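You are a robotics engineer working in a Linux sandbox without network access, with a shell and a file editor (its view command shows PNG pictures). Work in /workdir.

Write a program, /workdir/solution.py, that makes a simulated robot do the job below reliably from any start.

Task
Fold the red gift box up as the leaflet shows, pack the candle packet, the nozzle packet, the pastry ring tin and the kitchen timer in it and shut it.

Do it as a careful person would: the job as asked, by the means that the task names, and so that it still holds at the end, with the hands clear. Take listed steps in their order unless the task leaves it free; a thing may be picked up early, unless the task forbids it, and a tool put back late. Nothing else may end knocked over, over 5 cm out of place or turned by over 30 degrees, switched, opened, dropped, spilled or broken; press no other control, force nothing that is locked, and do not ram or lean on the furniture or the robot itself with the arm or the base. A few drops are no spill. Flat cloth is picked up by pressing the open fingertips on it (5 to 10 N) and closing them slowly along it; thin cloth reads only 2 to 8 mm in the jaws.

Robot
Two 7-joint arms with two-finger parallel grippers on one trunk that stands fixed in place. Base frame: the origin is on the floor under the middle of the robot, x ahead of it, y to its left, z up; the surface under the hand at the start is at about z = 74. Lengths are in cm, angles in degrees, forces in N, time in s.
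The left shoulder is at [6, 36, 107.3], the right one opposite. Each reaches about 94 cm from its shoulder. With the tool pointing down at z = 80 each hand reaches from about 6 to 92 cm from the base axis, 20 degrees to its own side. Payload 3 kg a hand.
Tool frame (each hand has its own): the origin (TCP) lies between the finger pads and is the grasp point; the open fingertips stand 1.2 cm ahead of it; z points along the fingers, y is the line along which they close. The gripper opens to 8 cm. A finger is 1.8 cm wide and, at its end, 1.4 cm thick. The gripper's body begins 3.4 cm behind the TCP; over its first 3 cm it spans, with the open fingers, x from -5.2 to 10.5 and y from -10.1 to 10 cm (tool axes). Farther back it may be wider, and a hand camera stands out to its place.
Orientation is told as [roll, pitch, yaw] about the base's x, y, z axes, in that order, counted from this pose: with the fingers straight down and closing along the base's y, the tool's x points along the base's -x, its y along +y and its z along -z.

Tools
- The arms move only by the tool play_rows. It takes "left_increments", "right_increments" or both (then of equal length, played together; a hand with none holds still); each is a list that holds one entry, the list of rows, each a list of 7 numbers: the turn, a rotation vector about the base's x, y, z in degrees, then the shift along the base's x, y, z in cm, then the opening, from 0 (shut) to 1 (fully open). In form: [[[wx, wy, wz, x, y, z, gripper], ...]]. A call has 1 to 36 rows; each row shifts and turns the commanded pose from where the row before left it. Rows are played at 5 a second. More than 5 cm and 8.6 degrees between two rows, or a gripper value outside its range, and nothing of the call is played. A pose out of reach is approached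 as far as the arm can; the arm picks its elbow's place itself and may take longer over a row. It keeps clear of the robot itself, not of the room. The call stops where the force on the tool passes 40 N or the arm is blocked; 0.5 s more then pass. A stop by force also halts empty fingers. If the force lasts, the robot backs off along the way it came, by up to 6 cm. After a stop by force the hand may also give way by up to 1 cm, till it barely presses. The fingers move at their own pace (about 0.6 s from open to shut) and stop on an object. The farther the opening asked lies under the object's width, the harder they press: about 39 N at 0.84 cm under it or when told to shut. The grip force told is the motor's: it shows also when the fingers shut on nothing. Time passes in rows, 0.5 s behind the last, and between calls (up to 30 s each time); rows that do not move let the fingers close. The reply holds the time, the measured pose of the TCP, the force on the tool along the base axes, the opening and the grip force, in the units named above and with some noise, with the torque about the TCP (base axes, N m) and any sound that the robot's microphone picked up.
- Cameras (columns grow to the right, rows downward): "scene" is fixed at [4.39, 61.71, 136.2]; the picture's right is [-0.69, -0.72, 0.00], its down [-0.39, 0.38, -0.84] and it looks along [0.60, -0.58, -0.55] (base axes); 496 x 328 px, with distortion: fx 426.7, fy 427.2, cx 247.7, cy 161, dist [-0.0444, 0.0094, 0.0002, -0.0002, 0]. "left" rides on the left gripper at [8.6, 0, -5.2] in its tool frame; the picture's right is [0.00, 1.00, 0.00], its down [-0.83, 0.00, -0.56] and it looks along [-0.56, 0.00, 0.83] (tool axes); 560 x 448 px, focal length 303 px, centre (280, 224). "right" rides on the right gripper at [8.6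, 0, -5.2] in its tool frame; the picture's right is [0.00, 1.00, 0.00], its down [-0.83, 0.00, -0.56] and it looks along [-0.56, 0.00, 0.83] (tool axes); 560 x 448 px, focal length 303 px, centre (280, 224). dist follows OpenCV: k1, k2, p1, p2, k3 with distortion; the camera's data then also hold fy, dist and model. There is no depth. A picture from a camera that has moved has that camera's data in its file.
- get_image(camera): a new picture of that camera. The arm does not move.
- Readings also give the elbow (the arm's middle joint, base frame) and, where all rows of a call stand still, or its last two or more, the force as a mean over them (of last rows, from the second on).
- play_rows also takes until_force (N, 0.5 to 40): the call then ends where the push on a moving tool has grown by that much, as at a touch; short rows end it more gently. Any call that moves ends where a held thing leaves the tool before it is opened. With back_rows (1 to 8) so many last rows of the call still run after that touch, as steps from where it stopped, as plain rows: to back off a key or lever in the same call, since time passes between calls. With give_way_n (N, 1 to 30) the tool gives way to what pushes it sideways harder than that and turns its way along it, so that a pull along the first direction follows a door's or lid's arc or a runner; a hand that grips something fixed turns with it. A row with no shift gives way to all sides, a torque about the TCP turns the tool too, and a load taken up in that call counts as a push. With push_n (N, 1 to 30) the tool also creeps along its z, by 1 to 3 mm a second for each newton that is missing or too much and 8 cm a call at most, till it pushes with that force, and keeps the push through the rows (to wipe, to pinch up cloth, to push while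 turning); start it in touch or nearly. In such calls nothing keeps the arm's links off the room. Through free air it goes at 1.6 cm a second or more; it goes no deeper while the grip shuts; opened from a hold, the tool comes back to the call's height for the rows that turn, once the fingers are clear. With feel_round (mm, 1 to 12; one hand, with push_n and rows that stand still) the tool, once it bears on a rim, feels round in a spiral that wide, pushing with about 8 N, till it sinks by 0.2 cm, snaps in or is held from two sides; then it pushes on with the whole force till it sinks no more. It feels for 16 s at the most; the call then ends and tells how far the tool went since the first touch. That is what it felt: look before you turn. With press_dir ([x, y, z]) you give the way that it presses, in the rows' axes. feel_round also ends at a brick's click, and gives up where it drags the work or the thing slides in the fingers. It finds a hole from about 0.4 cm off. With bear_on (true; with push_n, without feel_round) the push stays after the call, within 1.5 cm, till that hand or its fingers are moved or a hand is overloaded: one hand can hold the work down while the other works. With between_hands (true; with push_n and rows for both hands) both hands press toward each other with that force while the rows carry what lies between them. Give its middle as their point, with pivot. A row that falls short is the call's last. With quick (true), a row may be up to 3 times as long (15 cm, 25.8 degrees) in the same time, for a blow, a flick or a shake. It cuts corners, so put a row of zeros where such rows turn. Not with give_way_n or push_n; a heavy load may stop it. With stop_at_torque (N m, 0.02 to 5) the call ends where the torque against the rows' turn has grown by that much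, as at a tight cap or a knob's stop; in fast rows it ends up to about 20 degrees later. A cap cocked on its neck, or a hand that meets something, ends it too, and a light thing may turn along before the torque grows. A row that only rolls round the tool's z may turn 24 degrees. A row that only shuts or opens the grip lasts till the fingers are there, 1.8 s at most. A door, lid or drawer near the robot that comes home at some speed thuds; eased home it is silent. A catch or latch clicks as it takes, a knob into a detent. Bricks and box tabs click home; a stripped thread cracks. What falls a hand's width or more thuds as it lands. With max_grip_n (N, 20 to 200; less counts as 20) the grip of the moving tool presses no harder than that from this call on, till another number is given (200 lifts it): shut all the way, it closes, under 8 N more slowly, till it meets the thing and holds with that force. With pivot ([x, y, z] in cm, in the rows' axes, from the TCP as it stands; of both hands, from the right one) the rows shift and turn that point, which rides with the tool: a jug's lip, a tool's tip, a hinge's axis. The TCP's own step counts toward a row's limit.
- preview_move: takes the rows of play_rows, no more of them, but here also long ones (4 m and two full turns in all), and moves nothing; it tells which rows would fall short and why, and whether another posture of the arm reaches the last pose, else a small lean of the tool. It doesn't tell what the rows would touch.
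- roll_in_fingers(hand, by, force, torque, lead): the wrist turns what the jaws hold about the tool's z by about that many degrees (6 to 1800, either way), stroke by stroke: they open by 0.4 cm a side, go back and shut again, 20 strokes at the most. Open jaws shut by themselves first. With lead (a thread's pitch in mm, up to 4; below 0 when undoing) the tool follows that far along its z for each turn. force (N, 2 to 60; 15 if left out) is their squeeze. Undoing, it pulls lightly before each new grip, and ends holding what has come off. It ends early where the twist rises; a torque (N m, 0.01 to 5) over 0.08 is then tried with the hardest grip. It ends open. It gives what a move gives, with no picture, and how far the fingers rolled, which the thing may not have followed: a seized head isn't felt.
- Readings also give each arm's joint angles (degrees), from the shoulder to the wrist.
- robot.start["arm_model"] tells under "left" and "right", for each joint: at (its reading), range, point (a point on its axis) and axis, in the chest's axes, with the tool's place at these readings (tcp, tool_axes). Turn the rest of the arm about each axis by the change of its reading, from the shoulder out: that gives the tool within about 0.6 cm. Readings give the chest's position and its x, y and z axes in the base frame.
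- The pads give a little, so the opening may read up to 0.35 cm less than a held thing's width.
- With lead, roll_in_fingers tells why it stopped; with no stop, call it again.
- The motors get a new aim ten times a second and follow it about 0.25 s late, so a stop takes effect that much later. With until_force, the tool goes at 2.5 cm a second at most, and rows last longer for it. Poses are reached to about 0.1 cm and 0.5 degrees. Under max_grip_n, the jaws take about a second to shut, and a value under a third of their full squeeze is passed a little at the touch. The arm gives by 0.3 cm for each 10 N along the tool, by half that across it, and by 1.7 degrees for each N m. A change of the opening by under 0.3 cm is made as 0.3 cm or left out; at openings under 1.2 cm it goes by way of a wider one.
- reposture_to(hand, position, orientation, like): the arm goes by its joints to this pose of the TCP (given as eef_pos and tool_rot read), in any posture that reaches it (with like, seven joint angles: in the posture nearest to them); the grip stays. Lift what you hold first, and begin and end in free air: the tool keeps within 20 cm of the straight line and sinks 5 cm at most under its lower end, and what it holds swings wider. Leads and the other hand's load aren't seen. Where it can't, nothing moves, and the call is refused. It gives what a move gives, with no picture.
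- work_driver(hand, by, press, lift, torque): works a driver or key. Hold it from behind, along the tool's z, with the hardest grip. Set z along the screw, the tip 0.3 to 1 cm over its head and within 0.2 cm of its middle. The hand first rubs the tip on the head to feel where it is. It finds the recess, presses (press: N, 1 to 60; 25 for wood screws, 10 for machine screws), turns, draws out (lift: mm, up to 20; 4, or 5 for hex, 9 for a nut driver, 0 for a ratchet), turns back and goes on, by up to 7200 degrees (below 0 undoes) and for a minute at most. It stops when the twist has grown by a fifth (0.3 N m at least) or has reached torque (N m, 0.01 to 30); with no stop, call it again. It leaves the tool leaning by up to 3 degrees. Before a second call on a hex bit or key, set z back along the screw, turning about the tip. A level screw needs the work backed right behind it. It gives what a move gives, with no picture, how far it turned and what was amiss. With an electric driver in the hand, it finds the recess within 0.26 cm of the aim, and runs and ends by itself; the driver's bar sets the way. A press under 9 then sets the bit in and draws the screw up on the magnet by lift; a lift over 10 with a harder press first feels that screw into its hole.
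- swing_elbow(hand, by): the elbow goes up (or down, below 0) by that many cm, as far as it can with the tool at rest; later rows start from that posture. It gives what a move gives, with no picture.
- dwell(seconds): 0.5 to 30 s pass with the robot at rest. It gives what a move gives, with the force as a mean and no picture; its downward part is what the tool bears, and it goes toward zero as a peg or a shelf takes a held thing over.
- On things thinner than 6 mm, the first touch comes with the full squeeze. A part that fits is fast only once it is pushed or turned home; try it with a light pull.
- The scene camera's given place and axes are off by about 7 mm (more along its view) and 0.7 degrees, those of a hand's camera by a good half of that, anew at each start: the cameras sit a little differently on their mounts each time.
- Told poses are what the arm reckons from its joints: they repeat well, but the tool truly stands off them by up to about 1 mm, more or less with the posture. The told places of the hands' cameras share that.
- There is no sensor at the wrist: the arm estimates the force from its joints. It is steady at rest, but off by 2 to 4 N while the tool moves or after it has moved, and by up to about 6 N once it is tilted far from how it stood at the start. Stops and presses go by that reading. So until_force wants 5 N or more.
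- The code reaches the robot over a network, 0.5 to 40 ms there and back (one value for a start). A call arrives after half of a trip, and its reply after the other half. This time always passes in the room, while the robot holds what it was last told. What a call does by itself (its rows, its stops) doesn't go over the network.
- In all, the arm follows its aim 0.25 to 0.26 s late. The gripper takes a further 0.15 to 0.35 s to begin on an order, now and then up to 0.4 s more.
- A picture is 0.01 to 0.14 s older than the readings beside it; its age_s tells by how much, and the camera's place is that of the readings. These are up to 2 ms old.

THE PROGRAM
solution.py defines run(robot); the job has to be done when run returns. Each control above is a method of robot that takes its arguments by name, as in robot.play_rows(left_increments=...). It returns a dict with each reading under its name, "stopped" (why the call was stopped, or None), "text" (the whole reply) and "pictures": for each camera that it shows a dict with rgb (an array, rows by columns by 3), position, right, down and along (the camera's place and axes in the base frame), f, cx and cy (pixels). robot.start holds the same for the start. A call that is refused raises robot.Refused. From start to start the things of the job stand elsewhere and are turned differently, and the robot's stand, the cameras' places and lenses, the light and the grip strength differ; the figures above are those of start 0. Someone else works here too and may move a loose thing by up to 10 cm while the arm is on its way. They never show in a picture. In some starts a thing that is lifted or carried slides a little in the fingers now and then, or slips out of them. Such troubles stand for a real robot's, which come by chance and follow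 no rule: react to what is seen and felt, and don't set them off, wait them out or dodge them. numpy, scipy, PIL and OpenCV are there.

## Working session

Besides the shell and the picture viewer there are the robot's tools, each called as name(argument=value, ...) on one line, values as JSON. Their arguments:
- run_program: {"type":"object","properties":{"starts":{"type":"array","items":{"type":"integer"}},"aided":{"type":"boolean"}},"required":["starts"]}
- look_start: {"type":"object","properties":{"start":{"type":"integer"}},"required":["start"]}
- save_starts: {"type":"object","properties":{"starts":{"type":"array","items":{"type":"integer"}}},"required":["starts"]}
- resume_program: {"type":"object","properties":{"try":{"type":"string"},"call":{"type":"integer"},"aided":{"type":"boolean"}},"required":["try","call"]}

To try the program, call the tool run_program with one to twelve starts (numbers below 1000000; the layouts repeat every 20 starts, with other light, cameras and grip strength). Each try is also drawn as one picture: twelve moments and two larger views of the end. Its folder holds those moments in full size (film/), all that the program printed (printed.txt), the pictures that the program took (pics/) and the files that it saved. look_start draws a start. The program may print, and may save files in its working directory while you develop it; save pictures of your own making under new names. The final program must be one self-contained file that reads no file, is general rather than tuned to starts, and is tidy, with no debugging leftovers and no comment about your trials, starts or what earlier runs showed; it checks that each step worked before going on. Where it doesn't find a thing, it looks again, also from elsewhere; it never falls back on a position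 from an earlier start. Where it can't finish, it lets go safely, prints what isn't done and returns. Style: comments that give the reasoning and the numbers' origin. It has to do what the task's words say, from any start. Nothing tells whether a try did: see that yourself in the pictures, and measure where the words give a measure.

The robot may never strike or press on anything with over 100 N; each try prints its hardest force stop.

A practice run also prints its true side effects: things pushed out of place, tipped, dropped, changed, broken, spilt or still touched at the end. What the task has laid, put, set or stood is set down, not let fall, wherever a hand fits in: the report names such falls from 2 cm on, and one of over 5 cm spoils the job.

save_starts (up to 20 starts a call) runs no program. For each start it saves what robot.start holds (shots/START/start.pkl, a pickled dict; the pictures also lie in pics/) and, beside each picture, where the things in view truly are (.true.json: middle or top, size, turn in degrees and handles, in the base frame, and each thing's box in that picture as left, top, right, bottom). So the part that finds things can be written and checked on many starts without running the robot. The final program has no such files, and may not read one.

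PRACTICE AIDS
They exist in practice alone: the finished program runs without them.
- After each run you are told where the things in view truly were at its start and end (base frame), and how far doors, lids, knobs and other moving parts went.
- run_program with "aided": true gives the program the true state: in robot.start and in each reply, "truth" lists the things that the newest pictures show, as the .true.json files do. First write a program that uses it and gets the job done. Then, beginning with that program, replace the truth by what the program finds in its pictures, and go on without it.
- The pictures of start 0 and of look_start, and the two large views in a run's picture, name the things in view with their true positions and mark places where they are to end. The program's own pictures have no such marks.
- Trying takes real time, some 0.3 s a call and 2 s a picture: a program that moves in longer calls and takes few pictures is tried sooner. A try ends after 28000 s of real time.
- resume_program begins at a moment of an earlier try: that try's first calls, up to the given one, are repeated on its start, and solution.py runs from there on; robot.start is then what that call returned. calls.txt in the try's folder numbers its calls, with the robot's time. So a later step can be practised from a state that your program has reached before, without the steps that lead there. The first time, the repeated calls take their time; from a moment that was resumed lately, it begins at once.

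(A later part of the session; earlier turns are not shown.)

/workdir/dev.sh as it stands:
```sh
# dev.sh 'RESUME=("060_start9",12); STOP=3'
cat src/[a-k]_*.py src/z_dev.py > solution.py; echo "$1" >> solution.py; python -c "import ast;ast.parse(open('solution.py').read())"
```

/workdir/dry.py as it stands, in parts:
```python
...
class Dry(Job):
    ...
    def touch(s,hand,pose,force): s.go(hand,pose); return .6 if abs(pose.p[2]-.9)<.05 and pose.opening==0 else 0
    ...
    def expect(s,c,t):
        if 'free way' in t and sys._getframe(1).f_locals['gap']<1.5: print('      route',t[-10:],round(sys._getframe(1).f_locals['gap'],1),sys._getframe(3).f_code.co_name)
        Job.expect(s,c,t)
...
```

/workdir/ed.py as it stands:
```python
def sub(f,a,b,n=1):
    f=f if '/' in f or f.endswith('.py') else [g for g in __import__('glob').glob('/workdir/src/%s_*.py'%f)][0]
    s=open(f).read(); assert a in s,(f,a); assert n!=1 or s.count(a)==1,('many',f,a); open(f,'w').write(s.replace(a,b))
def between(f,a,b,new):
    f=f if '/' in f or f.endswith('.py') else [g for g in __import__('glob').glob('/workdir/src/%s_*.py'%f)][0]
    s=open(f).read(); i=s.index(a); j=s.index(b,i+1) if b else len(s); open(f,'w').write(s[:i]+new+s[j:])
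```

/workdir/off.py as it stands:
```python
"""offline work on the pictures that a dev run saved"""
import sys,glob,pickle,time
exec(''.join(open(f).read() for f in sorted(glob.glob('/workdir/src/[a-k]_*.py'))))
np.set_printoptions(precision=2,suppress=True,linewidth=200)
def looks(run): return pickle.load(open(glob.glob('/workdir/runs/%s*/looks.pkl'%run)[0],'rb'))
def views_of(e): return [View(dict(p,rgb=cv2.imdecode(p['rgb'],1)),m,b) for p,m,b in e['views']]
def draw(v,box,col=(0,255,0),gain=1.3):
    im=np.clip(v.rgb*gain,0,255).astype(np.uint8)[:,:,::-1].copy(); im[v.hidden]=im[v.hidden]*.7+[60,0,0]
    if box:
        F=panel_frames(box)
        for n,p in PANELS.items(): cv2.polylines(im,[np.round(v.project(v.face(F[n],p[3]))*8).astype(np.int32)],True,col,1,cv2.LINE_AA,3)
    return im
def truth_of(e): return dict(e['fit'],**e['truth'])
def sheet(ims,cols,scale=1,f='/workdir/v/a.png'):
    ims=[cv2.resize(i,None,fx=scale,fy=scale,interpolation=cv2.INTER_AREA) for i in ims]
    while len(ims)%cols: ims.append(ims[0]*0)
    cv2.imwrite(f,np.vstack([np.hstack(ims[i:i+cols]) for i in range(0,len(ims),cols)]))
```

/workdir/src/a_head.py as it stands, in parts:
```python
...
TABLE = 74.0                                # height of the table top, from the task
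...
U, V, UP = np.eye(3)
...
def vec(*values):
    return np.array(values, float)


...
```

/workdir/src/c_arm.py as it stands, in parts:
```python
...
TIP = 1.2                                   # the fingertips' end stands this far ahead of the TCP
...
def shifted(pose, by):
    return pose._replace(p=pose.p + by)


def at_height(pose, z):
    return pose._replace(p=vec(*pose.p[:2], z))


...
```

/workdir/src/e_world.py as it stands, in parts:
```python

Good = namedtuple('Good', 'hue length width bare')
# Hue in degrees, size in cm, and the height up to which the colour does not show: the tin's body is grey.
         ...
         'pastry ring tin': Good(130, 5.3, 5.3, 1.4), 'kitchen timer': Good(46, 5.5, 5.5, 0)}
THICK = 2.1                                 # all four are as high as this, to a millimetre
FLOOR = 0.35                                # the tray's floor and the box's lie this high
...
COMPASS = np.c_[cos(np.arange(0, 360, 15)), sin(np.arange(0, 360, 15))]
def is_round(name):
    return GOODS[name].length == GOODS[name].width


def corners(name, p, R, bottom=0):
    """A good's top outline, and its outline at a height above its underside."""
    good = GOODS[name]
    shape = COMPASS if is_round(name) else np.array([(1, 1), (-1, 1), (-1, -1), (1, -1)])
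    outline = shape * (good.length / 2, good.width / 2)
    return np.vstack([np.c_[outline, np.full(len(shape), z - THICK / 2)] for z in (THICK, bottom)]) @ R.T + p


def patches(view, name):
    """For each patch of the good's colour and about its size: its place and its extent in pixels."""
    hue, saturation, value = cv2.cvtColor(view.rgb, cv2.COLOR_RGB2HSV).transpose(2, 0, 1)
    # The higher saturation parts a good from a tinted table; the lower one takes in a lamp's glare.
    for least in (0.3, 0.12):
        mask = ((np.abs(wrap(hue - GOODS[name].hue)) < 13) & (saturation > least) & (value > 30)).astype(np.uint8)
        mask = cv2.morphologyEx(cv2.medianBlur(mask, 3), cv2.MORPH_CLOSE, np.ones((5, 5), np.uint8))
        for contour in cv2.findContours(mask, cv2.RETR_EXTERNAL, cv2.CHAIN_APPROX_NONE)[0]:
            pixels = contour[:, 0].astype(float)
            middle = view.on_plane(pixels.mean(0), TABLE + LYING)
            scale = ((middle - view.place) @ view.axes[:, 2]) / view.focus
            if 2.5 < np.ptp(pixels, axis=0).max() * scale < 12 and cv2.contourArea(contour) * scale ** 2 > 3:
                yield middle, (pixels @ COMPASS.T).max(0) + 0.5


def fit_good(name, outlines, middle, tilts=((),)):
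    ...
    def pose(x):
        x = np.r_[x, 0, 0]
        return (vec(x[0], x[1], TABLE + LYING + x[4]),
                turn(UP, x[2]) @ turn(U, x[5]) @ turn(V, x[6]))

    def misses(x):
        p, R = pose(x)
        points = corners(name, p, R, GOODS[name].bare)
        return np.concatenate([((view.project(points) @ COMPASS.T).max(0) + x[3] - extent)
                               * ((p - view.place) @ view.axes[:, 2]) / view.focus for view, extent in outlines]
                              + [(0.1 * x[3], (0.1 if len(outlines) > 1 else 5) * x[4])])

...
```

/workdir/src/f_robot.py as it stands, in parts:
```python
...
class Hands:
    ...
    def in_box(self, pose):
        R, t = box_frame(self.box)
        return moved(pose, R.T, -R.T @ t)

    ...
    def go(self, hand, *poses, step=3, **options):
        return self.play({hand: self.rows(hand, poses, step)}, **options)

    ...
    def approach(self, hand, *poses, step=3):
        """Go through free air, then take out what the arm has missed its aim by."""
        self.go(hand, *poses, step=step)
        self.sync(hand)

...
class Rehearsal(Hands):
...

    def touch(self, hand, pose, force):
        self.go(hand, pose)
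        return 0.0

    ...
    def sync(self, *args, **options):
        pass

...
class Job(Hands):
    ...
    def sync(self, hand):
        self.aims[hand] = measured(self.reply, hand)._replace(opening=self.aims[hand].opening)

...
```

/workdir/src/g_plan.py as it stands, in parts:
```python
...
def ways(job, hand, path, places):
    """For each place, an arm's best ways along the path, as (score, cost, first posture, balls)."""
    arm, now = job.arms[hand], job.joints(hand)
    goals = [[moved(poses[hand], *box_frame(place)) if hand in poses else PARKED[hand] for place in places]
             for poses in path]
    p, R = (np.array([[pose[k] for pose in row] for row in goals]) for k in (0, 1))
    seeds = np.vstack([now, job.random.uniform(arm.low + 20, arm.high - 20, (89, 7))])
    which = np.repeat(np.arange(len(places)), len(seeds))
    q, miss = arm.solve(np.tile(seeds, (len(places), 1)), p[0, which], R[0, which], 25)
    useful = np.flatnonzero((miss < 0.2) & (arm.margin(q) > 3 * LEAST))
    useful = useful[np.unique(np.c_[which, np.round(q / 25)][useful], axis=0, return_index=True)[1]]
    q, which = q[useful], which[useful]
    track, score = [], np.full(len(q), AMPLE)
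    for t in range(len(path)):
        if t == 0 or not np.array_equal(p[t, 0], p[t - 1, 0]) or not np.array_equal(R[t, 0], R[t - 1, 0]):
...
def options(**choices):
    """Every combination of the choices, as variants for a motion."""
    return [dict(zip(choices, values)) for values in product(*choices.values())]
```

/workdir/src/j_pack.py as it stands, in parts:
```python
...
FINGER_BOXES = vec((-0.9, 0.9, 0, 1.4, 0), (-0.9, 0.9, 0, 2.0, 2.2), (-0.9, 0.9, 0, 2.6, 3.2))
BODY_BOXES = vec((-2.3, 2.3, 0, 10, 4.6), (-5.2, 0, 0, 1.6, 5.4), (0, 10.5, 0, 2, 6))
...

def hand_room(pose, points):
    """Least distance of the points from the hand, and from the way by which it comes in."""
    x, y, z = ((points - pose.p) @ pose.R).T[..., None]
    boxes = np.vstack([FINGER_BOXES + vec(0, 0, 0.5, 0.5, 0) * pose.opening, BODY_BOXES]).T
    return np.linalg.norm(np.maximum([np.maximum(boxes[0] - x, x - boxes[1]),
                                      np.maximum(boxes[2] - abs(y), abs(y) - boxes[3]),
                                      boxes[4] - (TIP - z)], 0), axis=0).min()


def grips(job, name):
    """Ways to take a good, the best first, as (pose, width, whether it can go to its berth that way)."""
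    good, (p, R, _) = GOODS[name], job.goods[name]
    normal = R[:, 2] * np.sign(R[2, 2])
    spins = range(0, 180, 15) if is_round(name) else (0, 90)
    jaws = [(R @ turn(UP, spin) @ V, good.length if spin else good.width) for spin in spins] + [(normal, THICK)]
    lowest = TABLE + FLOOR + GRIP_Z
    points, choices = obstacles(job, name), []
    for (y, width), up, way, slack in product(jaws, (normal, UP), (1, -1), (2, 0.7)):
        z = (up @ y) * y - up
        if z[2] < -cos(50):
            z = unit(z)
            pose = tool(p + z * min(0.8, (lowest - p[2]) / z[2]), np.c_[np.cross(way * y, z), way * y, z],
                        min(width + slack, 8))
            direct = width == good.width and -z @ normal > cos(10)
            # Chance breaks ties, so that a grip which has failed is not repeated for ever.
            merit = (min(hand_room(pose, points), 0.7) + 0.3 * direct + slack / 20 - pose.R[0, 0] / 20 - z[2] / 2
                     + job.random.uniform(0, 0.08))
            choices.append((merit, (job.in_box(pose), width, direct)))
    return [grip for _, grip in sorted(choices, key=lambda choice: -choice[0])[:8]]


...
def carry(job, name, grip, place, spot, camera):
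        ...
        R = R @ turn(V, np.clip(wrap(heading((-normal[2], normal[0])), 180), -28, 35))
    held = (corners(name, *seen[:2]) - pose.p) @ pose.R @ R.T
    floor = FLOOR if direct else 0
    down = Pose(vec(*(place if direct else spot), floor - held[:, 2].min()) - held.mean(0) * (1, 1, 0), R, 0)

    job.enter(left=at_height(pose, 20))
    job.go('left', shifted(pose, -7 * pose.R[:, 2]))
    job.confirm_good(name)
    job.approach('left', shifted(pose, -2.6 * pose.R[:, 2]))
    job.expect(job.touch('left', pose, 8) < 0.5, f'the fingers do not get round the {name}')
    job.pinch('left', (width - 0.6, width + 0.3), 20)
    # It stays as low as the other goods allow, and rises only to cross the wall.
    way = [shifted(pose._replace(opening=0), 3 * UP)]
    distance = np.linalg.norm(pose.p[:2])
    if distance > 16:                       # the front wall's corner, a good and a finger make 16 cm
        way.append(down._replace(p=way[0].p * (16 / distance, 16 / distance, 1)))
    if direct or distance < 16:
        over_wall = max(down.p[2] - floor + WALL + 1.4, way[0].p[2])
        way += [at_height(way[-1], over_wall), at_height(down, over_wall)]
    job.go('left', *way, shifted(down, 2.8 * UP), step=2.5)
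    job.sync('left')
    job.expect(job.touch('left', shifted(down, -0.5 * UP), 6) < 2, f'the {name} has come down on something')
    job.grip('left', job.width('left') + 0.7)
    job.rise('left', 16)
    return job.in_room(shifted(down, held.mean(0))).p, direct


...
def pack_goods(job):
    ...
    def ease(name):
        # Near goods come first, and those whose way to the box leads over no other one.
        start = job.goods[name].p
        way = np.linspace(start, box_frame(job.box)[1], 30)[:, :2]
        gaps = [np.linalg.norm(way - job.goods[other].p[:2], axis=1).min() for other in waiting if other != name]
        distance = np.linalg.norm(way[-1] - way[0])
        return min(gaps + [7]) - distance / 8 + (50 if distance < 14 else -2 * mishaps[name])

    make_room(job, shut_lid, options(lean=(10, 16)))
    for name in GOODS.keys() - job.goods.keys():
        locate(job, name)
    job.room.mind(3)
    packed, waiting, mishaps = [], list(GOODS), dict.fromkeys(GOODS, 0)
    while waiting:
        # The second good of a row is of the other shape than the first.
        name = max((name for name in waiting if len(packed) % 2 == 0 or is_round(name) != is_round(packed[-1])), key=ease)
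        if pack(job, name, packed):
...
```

```bash
cd /workdir && cat off3.py; echo ------; cat dry.py; echo -----; cat ed.py; echo ----; cat diag.py; ls runs | tail -30; cat runs/066_start9/printed.txt
```

```text
import sys; sys.path.insert(0,'/workdir')
exec(open('/workdir/off.py').read())
for run in sys.argv[1:]:
  G=pickle.load(open(glob.glob('/workdir/runs/%s*/goods.pkl'%run)[0],'rb'))
  for e in [e for e in G if len(e['views'])>1]:
    t=time.time(); s=find_good(views_of(e),e['name'],len(e['views'])>1); T=e['truth']
    if s is None or T is None: print(e['n'],e['name'],len(e['views']),None if s is None else s.p); continue
    print(e['n'],e['name'],len(e['views']),'miss %.2f'%s.miss,s.p-T['centre'],'tilt %.0f/%s'%(np.degrees(np.arccos(s.R[2,2])),T['tilt']),'%.0f'%(wrap(heading(s.R[:,0])-T['yaw'],180)*('packet' in e['name'])),'%.1fs'%(time.time()-t))
------
"""dry run of the planner and all motions on the kinematic stand-in"""
import sys,glob,pickle,time,fake
exec(''.join(open(f).read() for f in sorted(glob.glob('/workdir/src/[a-k]_*.py'))))
np.set_printoptions(precision=1,suppress=True,linewidth=200)
rooms=pickle.load(open('/workdir/ex/rooms.pkl','rb'))
class Dry(Job):
    def look(s,expected): s.box.update(expected)
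    def view(s,hand): return None
    def confirm(s,*a): pass
    goods={}
    def touch(s,hand,pose,force): s.go(hand,pose); return .6 if abs(pose.p[2]-.9)<.05 and pose.opening==0 else 0
    def pinch(s,*a): pass
    def bear_on(s,*a): pass
    def expect(s,c,t):
        if 'free way' in t and sys._getframe(1).f_locals['gap']<1.5: print('      route',t[-10:],round(sys._getframe(1).f_locals['gap'],1),sys._getframe(3).f_code.co_name)
        Job.expect(s,c,t)
_best=best_plan; SV=[]
def best_plan(job,motion,variants,places):
    t=time.time(); p=_best(job,motion,variants,places)
    if motion is watch and p.variant and len(variants)>2: SV.append([i for i,v in enumerate(variants) if v is p.variant][0])
    if len(places)>1 or p.score<3 or motion is slide_box:
        print('  %-12s n=%d score %.1f'%(motion.__name__,len(places),p.score),p.place and vec(*[p.place[k] for k in POSE]),p.variant and {k:(round(float(v)) if isinstance(v,float) else v) for k,v in p.variant.items() if k not in('place','peaks','bite','peak','right')},'%.1fs'%(time.time()-t))
    return p
def survey(job):
    d,b,G=rooms[I]; overview(job); job.room=Room.__new__(Room); job.room.__dict__.update(d); job.box=dict(b); perform(job,close_up); leave(job); inspect(job)
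    print('== layout',I,vec(*[b[k] for k in POSE]),'edge',job.room.edge)
STEPS=(('s',survey),)+STEPS[1:6]+(('p',lambda job: make_room(job,shut_lid,options(lean=(10,16)))),)+STEPS[7:]
RealJob=Job
for I in map(int,sys.argv[1:]):
    f=fake.Fake(I); job=Dry(f); t=time.time()
    try:
        for n,st in STEPS: st(job)
    except Trouble as e: print('FAILED',e)
    f.report(1.5,2); print('cpu %.0f'%(time.time()-t),SV); SV.clear()
-----
def sub(f,a,b,n=1):
    f=f if '/' in f or f.endswith('.py') else [g for g in __import__('glob').glob('/workdir/src/%s_*.py'%f)][0]
    s=open(f).read(); assert a in s,(f,a); assert n!=1 or s.count(a)==1,('many',f,a); open(f,'w').write(s.replace(a,b))
def between(f,a,b,new):
    f=f if '/' in f or f.endswith('.py') else [g for g in __import__('glob').glob('/workdir/src/%s_*.py'%f)][0]
    s=open(f).read(); i=s.index(a); j=s.index(b,i+1) if b else len(s); open(f,'w').write(s[:i]+new+s[j:])
----
"""why does a motion not fit?  diag(layout, motion, variant[, place])"""
import sys,glob,pickle,time,fake
exec(''.join(open(f).read() for f in sorted(glob.glob('/workdir/src/[a-k]_*.py'))))
np.set_printoptions(precision=1,suppress=True,linewidth=200)
rooms=pickle.load(open('/workdir/ex/rooms.pkl','rb'))
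def job_for(i):
    job=Job(fake.Fake(i)); d,b,G=rooms[i]; job.room=Room.__new__(Room); job.room.__dict__.update(d); job.box=dict(b); return job
def diag(job,motion,variant):
    path=rehearse(job,motion,variant); W={h:ways(job,h,path,[job.box])[0] for h in HANDS}
    print(variant,{h:[round(float(w[0]),1) for w in W[h]] for h in HANDS},'gap',max([arm_gap(a[3],b[3]) for a in W['left'] for b in W['right']],default=None))
    for h in HANDS:
        if W[h] and W[h][0][0]<3:
            B=W[h][0][3]; d=job.room.distance(B[...,:3])-B[...,3]; t,k=np.unravel_index(d.argmin(),d.shape); print('   ',h,'room',d.min().round(1),'t',t,len(path),'ball',k,B[t,k])
047_start9
048_start9
049_start9
050_start9
051_start9
052_start9
053_start9
054_start9
055_start0
055_start1
055_start2
055_start3
055_start4
055_start5
055_start6
055_start7
055_start8
055_start9
057_start11
058_start13
058_start17
058_start18
059_start9
060_start9
061_start9
062_start9
063_start9
064_start9
065_start9
066_start9
#445 t0 roll_tray  score 4.0 [ 49.1 -22.3  -0.2] lean=20 camera=-1 hand=right 
  #468 inspect q0.95 err [ 0.02 -0.01 -0.17] ba=35.0/35.9 li=3.3/1.2
== #468 pack the goods
#468 t804 shut_lid PLACE score 4.0 [ 55. -22. -15.] lean=10 
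#468 t804 slide_box  score 4.0 [ 49.2 -22.4  -0.2] lean=0 camera=1 hand=left 
  #486 inspect q0.95 err [ 0.06 -0.07 -0.22] 
  #495 locate pastry miss 0.24 err [ 1.01 -0.01  0.01] yaw -0 tilt 39/0 at [-21.61  45.69   1.41]
  #501 locate pastry miss 0.02 err [ 0.01 -0.07  0.  ] yaw -0 tilt 0/0 at [-22.56  45.36   1.4 ]
  #507 locate nozzle miss 0.04 err [ 0.06 -0.06  0.  ] yaw -0 tilt 0/0 at [-17.45  32.88   1.4 ]
#507 t853 carry  score 4.0 [ 55.1 -22.1 -15.2] name=nozzle packet camera=-1 (4.4, np.True_)
  #528 locate nozzle miss 0.06 err [ 0.08 -0.03  0.1 ] yaw -0 tilt 0/0 at [-3.25 -1.36  1.4 ]
  #528 pack q0.74 err [ 0.1  -0.09 -0.11] 
#528 t886 push_back  score 4.0 [ 55.1 -22.1 -15.1] name=nozzle packet end=-5.05 camera=-1 
  #544 locate nozzle miss 0.05 err [-0.01 -0.05  0.1 ] yaw -0 tilt 0/0 at [-3.32 -5.    1.4 ]
  #544 pack q0.69 err [ 0.1   0.03 -0.11] 
  #552 locate kitche miss 0.05 err [ 0.1  -0.03  0.  ] yaw -0 tilt 0/0 at [-10.2   35.84   1.4 ]
#552 t918 carry  score 2.6 [ 55.1 -22.1 -15.1] name=kitchen timer camera=1 (5.5, np.True_)
  #572 locate kitche miss 0.05 err [ 0.04 -0.04  0.21] yaw -0 tilt 25/0 at [ 3.58 -0.85  1.61]
  #572 pack q0.84 err [0.09 0.14 0.12] 
#572 t952 carry  score 1.6 [ 54.8 -22.9 -13.9] name=kitchen timer camera=-1 (5.5, np.True_)
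packing the kitchen timer: the fingers do not get round the kitchen timer
  #591 inspect q0.95 err [-0.01 -0.08 -0.49] to=83.3/94.6 in=95.0/84.6
  #603 locate kitche miss 0.05 err [0.01 0.01 0.15] yaw 0 tilt 26/0 at [3.7  0.06 1.55]
#603 t986 carry  score 2.3 [ 54.8 -22.7 -13.5] name=kitchen timer camera=-1 (5.5, np.True_)
packing the kitchen timer: the fingers do not get round the kitchen timer
  #619 inspect q0.95 err [ 0.03 -0.01  0.32] to=83.3/94.4 in=95.0/84.8
  #630 locate kitche miss 0.05 err [0.02 0.02 0.13] yaw 0 tilt 25/0 at [ 3.69 -0.06  1.53]
#630 t1014 carry  score 3.0 [ 55.  -22.3 -12.7] name=kitchen timer camera=-1 (5.5, np.True_)
   #637 stopped in row 2 (left hand): the force on the tool passed its limit at 48 N (the readings are from after the stop); the commanded pose is now the measured one
packing the kitchen timer: stopped in row 2 (left hand): the force on the tool passed its limit at 48 N (the readings are from after the stop); the commanded pose is now the measured one
  #646 inspect q0.94 err [ 0.05 -0.04  0.08] to=83.3/94.1 in=95.0/85.0
  #657 locate kitche miss 0.05 err [0.01 0.03 0.26] yaw -0 tilt 25/0 at [ 3.66 -0.08  1.66]
#657 t1045 carry  score 3.2 [ 55.1 -22.1 -11.9] name=kitchen timer camera=-1 (5.5, np.True_)
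packing the kitchen timer: the fingers do not get round the kitchen timer
  #676 inspect q0.95 err [ 0.06 -0.1   0.4 ] to=83.3/94.0 in=95.0/85.1
  #687 locate kitche miss 0.05 err [0.04 0.02 0.13] yaw 0 tilt 25/0 at [ 3.66 -0.05  1.53]
#687 t1079 carry  score 2.5 [ 55.3 -22.3 -11.6] name=kitchen timer camera=-1 (5.5, np.True_)
packing the kitchen timer: the fingers do not get round the kitchen timer
  #706 inspect q0.95 err [-0.01 -0.01 -0.51] to=83.3/93.5 in=95.0/85.6
  #717 locate kitche miss 0.05 err [ 0.11 -0.06  0.16] yaw 0 tilt 25/0 at [ 3.72 -0.11  1.56]
#717 t1114 carry  score 1.7 [ 55.4 -22.4 -11.5] name=kitchen timer camera=-1 (5.5, np.True_)
   #725 stopped in row 4 (left hand): the force on the tool passed its limit at 74 N (the readings are from after the stop); the commanded pose is now the measured one
packing the kitchen timer: the fingers do not get round the kitchen timer
  #736 inspect q0.95 err [-0.02 -0.07  0.24] to=83.3/94.0 in=95.0/85.1
  #748 locate kitche miss 0.05 err [ 0.05 -0.06  0.06] yaw 0 tilt 24/0 at [ 3.65 -0.18  1.46]
#748 t1150 carry  score 3.2 [ 55.6 -21.9  -9.8] name=kitchen timer camera=-1 (5.5, np.True_)
packing the kitchen timer: the fingers do not get round the kitchen timer
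  #767 inspect q0.95 err [ 0.02 -0.05 -0.47] to=83.3/94.1 in=95.0/85.0
  #779 locate kitche miss 0.05 err [ 0.01 -0.02  0.15] yaw -0 tilt 155/0 at [ 3.66 -0.17  1.55]
#779 t1186 carry  score 3.9 [ 55.6 -21.5  -9.5] name=kitchen timer camera=-1 (5.5, np.True_)
packing the kitchen timer: the fingers do not get round the kitchen timer
  #799 inspect q0.94 err [ 0.01 -0.03 -0.56] to=83.3/94.1 in=95.0/85.0
FAILED could not pack the kitchen timer
```

View /workdir/start0/pics/000_scene.png

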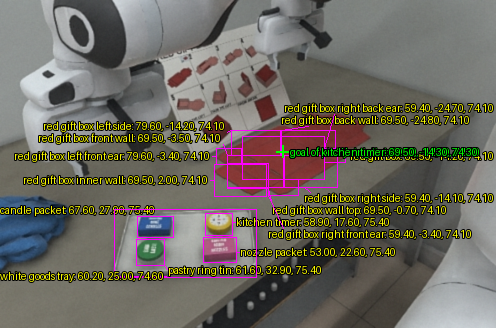

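```bash
cd /workdir && cat off.py && cat > /tmp/e1.py <<'EOF'
from ed import *
F='/workdir/src/e_vision.py'
between(F,"Good = namedtuple","THICK = 2.1",'''Good = namedtuple('Good', 'hue length width band')
# Hue in degrees, size in cm, and the heights between which the colour makes the outline: the tin's
# body is grey under its lid, and the timer is widest at its waist.
GOODS = {'candle packet': Good(218, 6.6, 4.2, (0, 2.1)), 'nozzle packet': Good(337, 6.2, 4.4, (0, 2.1)),
         'pastry ring tin': Good(130, 5.3, 5.3, (1.3, 2)), 'kitchen timer': Good(46, 5.55, 5.55, (1.1, 1.5))}
''')
between(F,"def corners(","def patches",'''def corners(name, p, R, band=(0, THICK)):
    """A good's outline at two heights above its underside, the upper one first."""
    good = GOODS[name]
    shape = COMPASS if is_round(name) else np.array([(1, 1), (-1, 1), (-1, -1), (1, -1)])
    outline = shape * (good.length / 2, good.width / 2)
    return np.vstack([np.c_[outline, np.full(len(shape), z - THICK / 2)] for z in band[::-1]]) @ R.T + p


''')
sub(F,"GOODS[name].bare","GOODS[name].band")
sub(F,'''            if 2.5 < np.ptp(pixels, axis=0).max() * scale < 12 and cv2.contourArea(contour) * scale ** 2 > 3:
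''','''            whole = pixels.min() > 0 and np.all(pixels.max(0) < np.subtract(mask.shape[::-1], 1))
            if whole and 2.5 < np.ptp(pixels, axis=0).max() * scale < 12 and cv2.contourArea(contour) * scale ** 2 > 3:
''')
sub(F,'''        points = corners(name, p, R, GOODS[name].band)
''','''        points = corners(name, p, R, GOODS[name].band)
        sunk = min(corners(name, p, R)[:, 2].min() - TABLE + 0.1, 0)        # nothing lies below the table top
''')
sub(F,"+ [(0.1 * x[3], (0.1 if len(outlines) > 1 else 5) * x[4])])","+ [(0.1 * x[3], (0.1 if len(outlines) > 1 else 5) * x[4], 3 * sunk)])")
EOF
PYTHONPATH=. python /tmp/e1.py && python off3.py 063 064 066
```

```text
"""offline work on the pictures that a dev run saved"""
import sys,glob,pickle,time
exec(''.join(open(f).read() for f in sorted(glob.glob('/workdir/src/[a-k]_*.py'))))
np.set_printoptions(precision=2,suppress=True,linewidth=200)
def looks(run): return pickle.load(open(glob.glob('/workdir/runs/%s*/looks.pkl'%run)[0],'rb'))
def views_of(e): return [View(dict(p,rgb=cv2.imdecode(p['rgb'],1)),m,b) for p,m,b in e['views']]
def draw(v,box,col=(0,255,0),gain=1.3):
    im=np.clip(v.rgb*gain,0,255).astype(np.uint8)[:,:,::-1].copy(); im[v.hidden]=im[v.hidden]*.7+[60,0,0]
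    if box:
        F=panel_frames(box)
        for n,p in PANELS.items(): cv2.polylines(im,[np.round(v.project(v.face(F[n],p[3]))*8).astype(np.int32)],True,col,1,cv2.LINE_AA,3)
    return im
def truth_of(e): return dict(e['fit'],**e['truth'])
def sheet(ims,cols,scale=1,f='/workdir/v/a.png'):
    ims=[cv2.resize(i,None,fx=scale,fy=scale,interpolation=cv2.INTER_AREA) for i in ims]
    while len(ims)%cols: ims.append(ims[0]*0)
    cv2.imwrite(f,np.vstack([np.hstack(ims[i:i+cols]) for i in range(0,len(ims),cols)]))Traceback (most recent call last):
  File "/tmp/e1.py", line 3, in <module>
    between(F,"Good = namedtuple","THICK = 2.1",'''Good = namedtuple('Good', 'hue length width band')
    ~~~~~~~^^^^^^^^^^^^^^^^^^^^^^^^^^^^^^^^^^^^^^^^^^^^^^^^^^^^^^^^^^^^^^^^^^^^^^^^^^^^^^^^^^^^^^^^^^
    # Hue in degrees, size in cm, and the heights between which the colour makes the outline: the tin's
    ^^^^^^^^^^^^^^^^^^^^^^^^^^^^^^^^^^^^^^^^^^^^^^^^^^^^^^^^^^^^^^^^^^^^^^^^^^^^^^^^^^^^^^^^^^^^^^^^^^^
    ...<2 lines>...
             'pastry ring tin': Good(130, 5.3, 5.3, (1.3, 2)), 'kitchen timer': Good(46, 5.55, 5.55, (1.1, 1.5))}
             ^^^^^^^^^^^^^^^^^^^^^^^^^^^^^^^^^^^^^^^^^^^^^^^^^^^^^^^^^^^^^^^^^^^^^^^^^^^^^^^^^^^^^^^^^^^^^^^^^^^^
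    ''')
    ^^^^
  File "/workdir/ed.py", line 6, in between
    s=open(f).read(); i=s.index(a); j=s.index(b,i+1) if b else len(s); open(f,'w').write(s[:i]+new+s[j:])
                        ~~~~~~~^^^
ValueError: substring not found
```

```bash
cd /workdir && grep -n "Good = namedtuple" src/*.py && sed -i "s#F='/workdir/src/e_vision.py'#F='/workdir/src/e_world.py'#" /tmp/e1.py && PYTHONPATH=. python /tmp/e1.py && python off3.py 063 064 066
```

```text
src/e_world.py:3:Good = namedtuple('Good', 'hue length width bare')
499 nozzle packet 2 miss 0.03 [ 0.03 -0.04  0.  ] tilt 0/0 -0 0.5s
520 nozzle packet 2 miss 0.03 [0.04 0.1  0.1 ] tilt 0/0 0 0.5s
538 nozzle packet 2 miss 0.04 [-0.02 -0.    0.1 ] tilt 0/0 -1 0.5s
546 candle packet 2 miss 0.03 [ 0.07 -0.01  0.  ] tilt 0/0 0 0.5s
567 candle packet 2 miss 0.04 [ 0.09 -0.05  0.1 ] tilt 0/0 1 0.5s
575 pastry ring tin 2 miss 0.02 [-0.04  0.01  0.  ] tilt 0/0 0 0.2s
585 pastry ring tin 2 miss 0.03 [-0.01 -0.05  0.  ] tilt 0/0 0 0.3s
606 pastry ring tin 2 miss 0.02 [ 0.01 -0.02  0.1 ] tilt 0/0 0 0.3s
621 pastry ring tin 2 miss 0.02 [ 0.01 -0.    0.1 ] tilt 0/0 0 0.3s
476 candle packet 2 miss 0.03 [ 0.05 -0.01  0.  ] tilt 0/0 0 0.5s
502 candle packet 2 None
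512 candle packet 2 miss 0.06 [ 0.01 -0.04 -0.16] tilt 41/39 -1 0.5s
534 candle packet 2 miss 0.04 [-0.01 -0.04 -0.18] tilt 137/39 -0 0.4s
556 candle packet 2 miss 0.06 [ 0.02 -0.02 -0.13] tilt 42/38 -1 0.4s
578 candle packet 2 miss 0.05 [ 0.02 -0.03 -0.26] tilt 43/37 1 0.5s
601 candle packet 2 miss 0.05 [-0.03 -0.07 -0.08] tilt 39/36 0 0.4s
624 candle packet 2 miss 0.05 [-0.06 -0.06 -0.22] tilt 36/32 1 0.4s
647 candle packet 2 miss 0.04 [ 0.01 -0.01 -0.34] tilt 20/25 1 0.4s
669 candle packet 2 miss 0.04 [ 0.06 -0.02  0.  ] tilt 0/0 0 0.5s
691 candle packet 2 miss 0.04 [ 0.08 -0.01  0.  ] tilt 0/0 1 0.5s
713 candle packet 2 miss 0.04 [ 0.08 -0.04  0.  ] tilt 0/0 0 0.5s
734 candle packet 2 miss 0.04 [0.06 0.01 0.  ] tilt 0/0 0 0.5s
495 pastry ring tin 2 None
501 pastry ring tin 2 miss 0.02 [ 0.01 -0.07  0.  ] tilt 0/0 0 0.3s
507 nozzle packet 2 miss 0.03 [ 0.06 -0.06  0.  ] tilt 0/0 -0 0.5s
528 nozzle packet 2 miss 0.05 [ 0.08 -0.03  0.1 ] tilt 0/0 -0 0.4s
544 nozzle packet 2 miss 0.05 [-0.01 -0.05  0.1 ] tilt 0/0 -0 0.5s
552 kitchen timer 2 miss 0.03 [ 0.09 -0.    0.  ] tilt 0/0 -0 0.3s
572 kitchen timer 2 miss 0.02 [ 0.05 -0.04  0.  ] tilt 0/0 -0 0.2s
603 kitchen timer 2 miss 0.02 [0.02 0.01 0.  ] tilt 0/0 -0 0.3s
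630 kitchen timer 2 miss 0.02 [0.03 0.01 0.  ] tilt 0/0 0 0.3s
657 kitchen timer 2 miss 0.02 [0.02 0.02 0.  ] tilt 0/0 -0 0.2s
687 kitchen timer 2 miss 0.02 [0.05 0.01 0.  ] tilt 0/0 0 0.3s
717 kitchen timer 2 miss 0.02 [ 0.1  -0.06  0.  ] tilt 0/0 0 0.3s
748 kitchen timer 2 miss 0.03 [ 0.08 -0.06  0.  ] tilt 0/0 0 0.3s
779 kitchen timer 2 miss 0.02 [-0.   -0.03  0.  ] tilt 0/0 0 0.3s
```

```bash
cd /workdir && cat > /tmp/e2.py <<'EOF'
from ed import *
sub('f','''    def touch(self, hand, pose, force):
        self.go(hand, pose)''','''    def touch(self, hand, pose, force, step=0.25):
        self.go(hand, pose)''')
sub('f','''    def touch(self, hand, pose, force):
        """Creep toward the pose till the push has grown by `force`; returns how far short that was."""
        self.go(hand, pose, step=0.25, until_force=force)''','''    def touch(self, hand, pose, force, step=0.25):
        """Creep toward the pose till the push has grown by `force`; returns how far short that was."""
        self.go(hand, pose, step=step, until_force=force)''')
sub('g',"(89, 7))])","(90 if len(places) > 1 else 300, 7))])")
between('j','def hand_room','def grips','''def hand_room(pose, points):
    """Least distance of the points from the fingers and from the body, on their way in as well."""
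    x, y, z = ((points - pose.p) @ pose.R).T[..., None]
    boxes = np.vstack([FINGER_BOXES + vec(0, 0, 0.5, 0.5, 0) * pose.opening, BODY_BOXES]).T
    outside = np.maximum([np.maximum(boxes[0] - x, x - boxes[1]), np.maximum(boxes[2] - abs(y), abs(y) - boxes[3]),
                          boxes[4] - (TIP - z)], 0)
    return [part.min() for part in np.split(np.linalg.norm(outside, axis=0), [len(FINGER_BOXES)], axis=1)]


''')
sub('j','''            merit = (min(hand_room(pose, points), 0.7) + 0.3 * direct + slack / 20 - pose.R[0, 0] / 20 - z[2] / 2
                     + job.random.uniform(0, 0.08))
            choices.append((merit, (job.in_box(pose), width, direct)))
''','''            fingers, body = hand_room(pose, points)
            merit = (min(fingers, body, 0.7) + 0.3 * direct + slack / 20 - pose.R[0, 0] / 20 - z[2] / 2
                     + job.random.uniform(0, 0.08))
            if body > 0.2:
                choices.append((merit, (job.in_box(pose), width, direct)))
''')
sub('j','''    job.approach('left', shifted(pose, -2.6 * pose.R[:, 2]))
''','''    job.approach('left', shifted(pose, -4.5 * pose.R[:, 2]))
''')
sub('j','''    job.go('left', *way, shifted(down, 2.8 * UP), step=2.5)
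    job.sync('left')
    job.expect(job.touch('left', shifted(down, -0.5 * UP), 6) < 2, f'the {name} has come down on something')
''','''    job.approach('left', *way, at_height(down, way[-1].p[2]), step=2.5)
    job.expect(job.touch('left', shifted(down, 1.2 * UP), 8, step=0.5) < 0.4, f'the {name} has come down on something')
    job.touch('left', shifted(down, -0.5 * UP), 6)
''')
for f in ('j','k','dry.py'): sub(f,"options(lean=(10, 16))" if f!='dry.py' else "options(lean=(10,16))","options(lean=(10, 16, 22))")
sub('dry.py',"def touch(s,hand,pose,force):","def touch(s,hand,pose,force,step=0):")
EOF
PYTHONPATH=. python /tmp/e2.py && sh dev.sh 'RESUME=("062_start9",445); COUNT=2; PRE=lambda job: fold_back(job)
shut_lid=traced(shut_lid,("back","lid","flap"),12)'
```

```text
(no output)
```

resume_program(try="062_start9", call=445, aided=true)

```text
start 9: the program ran to its end; ended at 1217 s after 308 calls; force stops 0; side effects: none; picture: runs/067_start9/film.png
truly, at the start (base frame, cm): red gift box middle [51.3, -20.3, 74.1], turned 175.0 degrees; candle packet middle [52.9, 28.6, 75.4], turned -85.0 degrees; red gift box inside top [51.3, -20.5, 74.3], turned 175.0 degrees; nozzle packet middle [46.8, 14.3, 75.4], turned -80.0 degrees; pastry ring tin middle [45.2, 27.7, 75.4], turned -173.0 degrees; kitchen timer middle [54.5, 15.2, 75.4], turned -173.0 degrees; white goods tray middle [50.0, 21.2, 74.6], turned -173.0 degrees; red gift box right side middle [41.2, -19.4, 74.1], turned to -0.0 degrees (shut 90.0, open 0.0); red gift box back wall middle [50.4, -30.9, 74.1], turned to -0.0 degrees (shut 90.0, open 0.0); red gift box left side middle [61.4, -21.2, 74.1], turned to -0.0 degrees (shut 90.0, open 0.0); red gift box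 front wall middle [52.2, -9.7, 74.1], turned to -0.0 degrees (shut 90.0, open 0.0); red gift box right back ear middle [40.3, -30.0, 74.1], turned to 0.0 degrees (shut 90.0, open 0.0); red gift box wall top middle [52.5, -6.9, 74.1], turned to -0.0 degrees (shut 90.0, open 0.0); red gift box right front ear middle [42.2, -8.7, 74.1], turned to -0.0 degrees (shut 90.0, open 0.0); red gift box left back ear middle [60.5, -31.7, 74.1], turned to 0.0 degrees (shut 90.0, open 0.0); red gift box left front ear middle [62.3, -10.5, 74.1], turned to -0.0 degrees (shut 90.0, open 0.0)
truly, at the end (base frame, cm): red gift box wall top middle [49.0, -15.8, 79.1], turned to 84.0 degrees (shut 90.0, open 0.0); red gift box front wall middle [49.0, -15.5, 76.6], turned to 89.4 degrees (shut 90.0, open 0.0); red gift box inner wall middle [49.0, -16.2, 76.7], turned to 95.1 degrees (shut 90.0, open 0.0); red gift box lid flap middle [49.0, -16.7, 76.7], turned to 85.8 degrees (shut 90.0, open 0.0); red gift box lid middle [49.2, -24.4, 78.9], turned to 93.9 degrees (shut 90.0, open 0.0); red gift box left back ear middle [54.3, -31.4, 76.6], turned to 89.5 degrees (shut 90.0, open 0.0); red gift box left lid wing middle [56.1, -24.0, 77.0], turned to 97.9 degrees (shut 90.0, open 0.0); red gift box left side middle [56.9, -23.5, 76.6], turned to 89.5 degrees (shut 90.0, open 0.0); red gift box right lid wing middle [42.3, -24.3, 77.0], turned to 97.7 degrees (shut 90.0, open 0.0); red gift box back wall middle [49.4, -32.0, 76.6], turned to 87.6 degrees (shut 90.0, open 0.0); red gift box right side middle [41.5, -23.9, 76.6], turned to 89.7 degrees (shut 90.0, open 0.0); red gift box leaflet middle [87.2, -13.3, 87.3], turned -92.0 degrees; white goods tray middle [50.0, 21.2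, 74.6], turned -173.0 degrees
truly, parts that move: red gift box right side turns from 90 (shut) to 0 (open) degrees: -0 at the start, -0 to 89.8 on the way, 89.7 at the end; red gift box back wall turns from 90 (shut) to 0 (open) degrees: -0 at the start, -0 to 90.5 on the way, 87.6 at the end; red gift box left side turns from 90 (shut) to 0 (open) degrees: -0 at the start, -0 to 89.5 on the way, 89.5 at the end; red gift box front wall turns from 90 (shut) to 0 (open) degrees: -0 at the start, -0 to 90.5 on the way, 89.4 at the end; red gift box right back ear turns from 90 (shut) to 0 (open) degrees: 0 at the start, 0 to 90 on the way, 89.4 at the end; red gift box wall top turns from 90 (shut) to 0 (open) degrees: -0 at the start, -0 to 84.7 on the way, 84 at the end; red gift box right front ear turns from 90 (shut) to 0 (open) degrees: -0 at the start, -0 to 89.6 on the way, 89.6 at the end; red gift box left back ear turns from 90 (shut) to 0 (open) degrees: 0 at the start, 0 to 90 on the way, 89.5 at the end
4.2, np.True_)
  #698 locate candle miss 0.09 err [-0.   -0.05  0.1 ] yaw 1 tilt 0/0 at [2.95 2.29 1.4 ]
  #698 pack q0.87 err [ 0.06  0.04 -0.43] 
  #713 inspect q0.95 err [-0.   -0.   -0.51] 
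== #713 shut the box
#713 t1148 shut_lid  score 4.0 [ 49.1 -23.9   1.5] lean=16 
    #716  li=1 fl=52 [ 49.1 -23.9   2. ] L [ 3. -1. -0.] R [ 1. -1.  2.]
    #717  li=1 fl=52 [ 49.1 -23.9   2. ] L [ 3. -1. -0.] R [ 1. -1.  1.]
    #720  li=1 fl=52 [ 49.1 -23.9   2. ] L [ 2. -2.  1.] R [ 1. -2.  1.]
    #721  li=1 fl=52 [ 49.1 -23.9   1. ] L [ 3. -1.  1.] R [ 2. -2.  1.]
    #722  li=1 fl=52 [ 49.1 -23.9   1. ] L [ 3. -1.  1.] R [ 2. -2.  1.]
    #723  li=1 fl=52 [ 49.1 -23.9   1. ] L [ 2. -1.  1.] R [ 1. -2.  1.]
    #724  li=7 fl=52 [ 49.1 -23.9   1. ] L [ 2. -0.  1.] R [ 1. -3.  0.]
    #725  li=33 fl=52 [ 49.1 -23.9   1. ] L [2. 1. 2.] R [ 2. -2.  2.]
    #726  li=34 fl=52 [ 49.1 -23.9   1. ] L [ 2. -0.  0.] R [-0. -0. -1.]
    #727  li=33 fl=52 [ 49.1 -23.9   1. ] L [ 2. -0.  0.] R [ 0. -1. -0.]
    #728  li=33 fl=53 [ 49.1 -23.9   1. ] L [ 2. -3. -1.] R [ 1. -1.  0.]
    #729  li=34 fl=55 [ 49.1 -23.9   1. ] L [ 2.  0. -0.] R [-0.  1.  2.]
    #730  li=34 fl=55 [ 49.1 -23.9   1. ] L [ 3.  1. -0.] R [0. 0. 2.]
    #731  li=49 fl=55 [ 49.1 -23.9   1. ] L [ 3.  1. -0.] R [1. 1. 2.]
    #732  li=52 fl=55 [ 49.1 -23.9   1. ] L [ 3.  1. -0.] R [0. 1. 2.]
    #733  li=52 fl=55 [ 49.1 -23.9   1. ] L [2. 0. 1.] R [ 1. -2.  2.]
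    #734 ba=90 li=53  [ 49.1 -23.9   1. ] L [ 3. -1.  1.] R [-0. -2.  1.]
    #735 ba=90 li=53  [ 49.1 -23.9   1. ] L [ 3. -1.  1.] R [ 2. -1.  1.]
    #736 ba=85 li=72 fl=33 [ 49.2 -23.9   1. ] L [ 4.  9. -3.] R [ -2. -11.  15.]
    #737 ba=90 li=72 fl=46 [ 49.2 -23.8   1. ] L [ 1. -2.  2.] R [ 2. -2.  1.]
    #738 ba=90 li=70 fl=102 [ 49.2 -23.8   1. ] L [ 2.  2. -2.] R [-2. -4.  5.]
    #739 ba=90 li=72 fl=108 [ 49.2 -23.8   1. ] L [ 2.  1. -1.] R [ 0. -3.  2.]
    #740 ba=87 li=81 fl=105 [ 49.2 -23.8   1. ] L [ 2.  2. -1.] R [ 2. -5.  4.]
    #741 ba=87 li=82 fl=92 [ 49.2 -23.7   1. ] L [ 3. -3.  0.] R [ 1. -3.  2.]
    #742 ba=88 li=94  [ 49.2 -23.7   1. ] L [ 1. -4.  1.] R [ 1. -1.  2.]
    #743 ba=88 li=94  [ 49.2 -23.7   1. ] L [ 1. -4.  1.] R [ 1. -1.  2.]
    #744 ba=88 li=94 fl=86 [ 49.2 -23.7   1. ] L [ 3. -3. -0.] R [ 1. -1. -0.]
    #745 ba=88 li=94 fl=86 [ 49.2 -23.7   1. ] L [ 3. -4. -1.] R [ 1. -2. -0.]
  #753 inspect q0.96 err [-0.02 -0.08  0.41] ba=90.6/87.6 li=91.9/93.9 fl=88.0/85.8 FBE=84.3/89.5
== #753 END keep 0.57 clicks 2
```

```bash
cd /workdir && head -60 runs/067_start9/printed.txt && ls runs/067_start9
```

```text
#445 t0 roll_tray  score 4.0 [ 49.1 -22.3  -0.2] lean=20 camera=-1 hand=right 
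  #468 inspect q0.96 err [-0.   -0.01 -0.26] ba=34.8/36.0 li=3.5/1.2
== #468 pack the goods
  #476 locate pastry miss 0.02 err [-0.   -0.09  0.  ] yaw -0 tilt 0/0 at [-4.23 50.    1.4 ]
  #482 locate pastry miss 0.02 err [ 0.02 -0.08  0.  ] yaw -0 tilt 0/0 at [-4.2  50.01  1.4 ]
  #488 locate nozzle miss 0.04 err [ 0.02 -0.08  0.  ] yaw -0 tilt 0/0 at [-2.54 36.63  1.4 ]
#488 t822 carry  score 4.0 [ 49.2 -22.4  -0.3] name=nozzle packet camera=-1 (4.4, np.True_)
  #510 locate nozzle miss 0.04 err [ 0.02 -0.08  0.1 ] yaw 1 tilt 0/0 at [-3.17 -1.48  1.4 ]
  #510 pack q0.85 err [0.11 0.06 0.07] 
#510 t859 push_back  score 4.0 [ 49.3 -22.3   0.1] name=nozzle packet end=-5.05 camera=-1 
  #527 locate nozzle miss 0.05 err [ 0.03 -0.03  0.1 ] yaw 1 tilt 0/0 at [-3.39 -4.98  1.4 ]
  #527 pack q0.79 err [0.1  0.05 0.34] 
#527 t884 push_back  score 4.0 [ 49.2 -23.4   1.3] name=nozzle packet end=-5.05 camera=-1 
  #545 locate nozzle miss 0.05 err [0.1  0.03 0.1 ] yaw 1 tilt 0/0 at [-3.31 -5.04  1.4 ]
  #545 pack q0.80 err [ 0.07  0.04 -0.15] 
  #553 locate kitche miss 0.02 err [ 0.08 -0.01  0.  ] yaw -0 tilt 0/0 at [ 6.67 38.75  1.4 ]
#553 t919 carry  score 4.0 [ 49.2 -23.8   1.8] name=kitchen timer camera=-1 (5.55, np.True_)
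  #575 locate kitche miss 0.02 err [0.03 0.02 0.  ] yaw -0 tilt 0/0 at [ 3.34 -0.83  1.4 ]
  #575 pack q0.88 err [ 0.03  0.22 -0.32] fr=92.6/89.4
#575 t954 push_back  score 4.0 [ 49.1 -23.6   1.7] name=kitchen timer end=-4.47 camera=-1 
  #591 locate kitche miss 0.02 err [-0.03 -0.01  0.  ] yaw -0 tilt 0/0 at [ 3.42 -4.34  1.4 ]
  #591 pack q0.85 err [ 0.01 -0.07  0.47] 
#591 t979 push_back  score 4.0 [ 49.1 -23.9   1.5] name=kitchen timer end=-4.47 camera=-1 
  #609 locate kitche miss 0.03 err [ 0.06 -0.06  0.  ] yaw 0 tilt 0/0 at [ 3.44 -4.39  1.4 ]
  #609 pack q0.82 err [ 0.02 -0.03  0.5 ] 
  #616 locate pastry miss 0.02 err [ 0.03 -0.08  0.  ] yaw 0 tilt 0/0 at [-2.54 51.53  1.4 ]
#616 t1013 carry  score 4.0 [ 49.1 -23.8   1.5] name=pastry ring tin camera=-1 (5.3, np.True_)
  #638 locate pastry miss 0.04 err [ 0.08 -0.07  0.1 ] yaw 0 tilt 0/0 at [-3.7   1.65  1.4 ]
  #638 pack q0.87 err [ 0.21  0.04 -0.06] 
  #645 locate candle miss 0.04 err [ 0.06 -0.03  0.  ] yaw 0 tilt 0/0 at [ 5.43 52.27  1.4 ]
#645 t1055 carry  score 4.0 [ 49.3 -23.9   1.9] name=candle packet camera=-1 (4.2, np.True_)
   #655 stopped in row 5 (left hand): the held thing left the tool; the commanded pose is now the measured one
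packing the candle packet: stopped in row 5 (left hand): the held thing left the tool; the commanded pose is now the measured one
  #664 inspect q0.95 err [ 0.01 -0.01 -0.56] 
  #676 locate candle miss 0.04 err [ 0.04 -0.06  0.  ] yaw 0 tilt 0/0 at [ 5.1  50.34  1.4 ]
#676 t1094 carry  score 4.0 [ 49.1 -23.9   1.4] name=candle packet camera=-1 (4.2, np.True_)
  #698 locate candle miss 0.09 err [-0.   -0.05  0.1 ] yaw 1 tilt 0/0 at [2.95 2.29 1.4 ]
  #698 pack q0.87 err [ 0.06  0.04 -0.43] 
  #713 inspect q0.95 err [-0.   -0.   -0.51] 
== #713 shut the box
#713 t1148 shut_lid  score 4.0 [ 49.1 -23.9   1.5] lean=16 
    #716  li=1 fl=52 [ 49.1 -23.9   2. ] L [ 3. -1. -0.] R [ 1. -1.  2.]
    #717  li=1 fl=52 [ 49.1 -23.9   2. ] L [ 3. -1. -0.] R [ 1. -1.  1.]
    #720  li=1 fl=52 [ 49.1 -23.9   2. ] L [ 2. -2.  1.] R [ 1. -2.  1.]
    #721  li=1 fl=52 [ 49.1 -23.9   1. ] L [ 3. -1.  1.] R [ 2. -2.  1.]
    #722  li=1 fl=52 [ 49.1 -23.9   1. ] L [ 3. -1.  1.] R [ 2. -2.  1.]
    #723  li=1 fl=52 [ 49.1 -23.9   1. ] L [ 2. -1.  1.] R [ 1. -2.  1.]
    #724  li=7 fl=52 [ 49.1 -23.9   1. ] L [ 2. -0.  1.] R [ 1. -3.  0.]
    #725  li=33 fl=52 [ 49.1 -23.9   1. ] L [2. 1. 2.] R [ 2. -2.  2.]
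    #726  li=34 fl=52 [ 49.1 -23.9   1. ] L [ 2. -0.  0.] R [-0. -0. -1.]
    #727  li=33 fl=52 [ 49.1 -23.9   1. ] L [ 2. -0.  0.] R [ 0. -1. -0.]
    #728  li=33 fl=53 [ 49.1 -23.9   1. ] L [ 2. -3. -1.] R [ 1. -1.  0.]
    #729  li=34 fl=55 [ 49.1 -23.9   1. ] L [ 2.  0. -0.] R [-0.  1.  2.]
    #730  li=34 fl=55 [ 49.1 -23.9   1. ] L [ 3.  1. -0.] R [0. 0. 2.]
    #731  li=49 fl=55 [ 49.1 -23.9   1. ] L [ 3.  1. -0.] R [1. 1. 2.]
    #732  li=52 fl=55 [ 49.1 -23.9   1. ] L [ 3.  1. -0.] R [0. 1. 2.]
    #733  li=52 fl=55 [ 49.1 -23.9   1. ] L [2. 0. 1.] R [ 1. -2.  2.]
    #734 ba=90 li=53  [ 49.1 -23.9   1. ] L [ 3. -1.  1.] R [-0. -2.  1.]
    #735 ba=90 li=53  [ 49.1 -23.9   1. ] L [ 3. -1.  1.] R [ 2. -1.  1.]
    #736 ba=85 li=72 fl=33 [ 49.2 -23.9   1. ] L [ 4.  9. -3.] R [ -2. -11.  15.]
calls.txt
film
film.png
goods.pkl
looks.pkl
pics
printed.txt
room.pkl
solution.py
state445.pkl
state468.pkl
state713.pkl
state753.pkl
```

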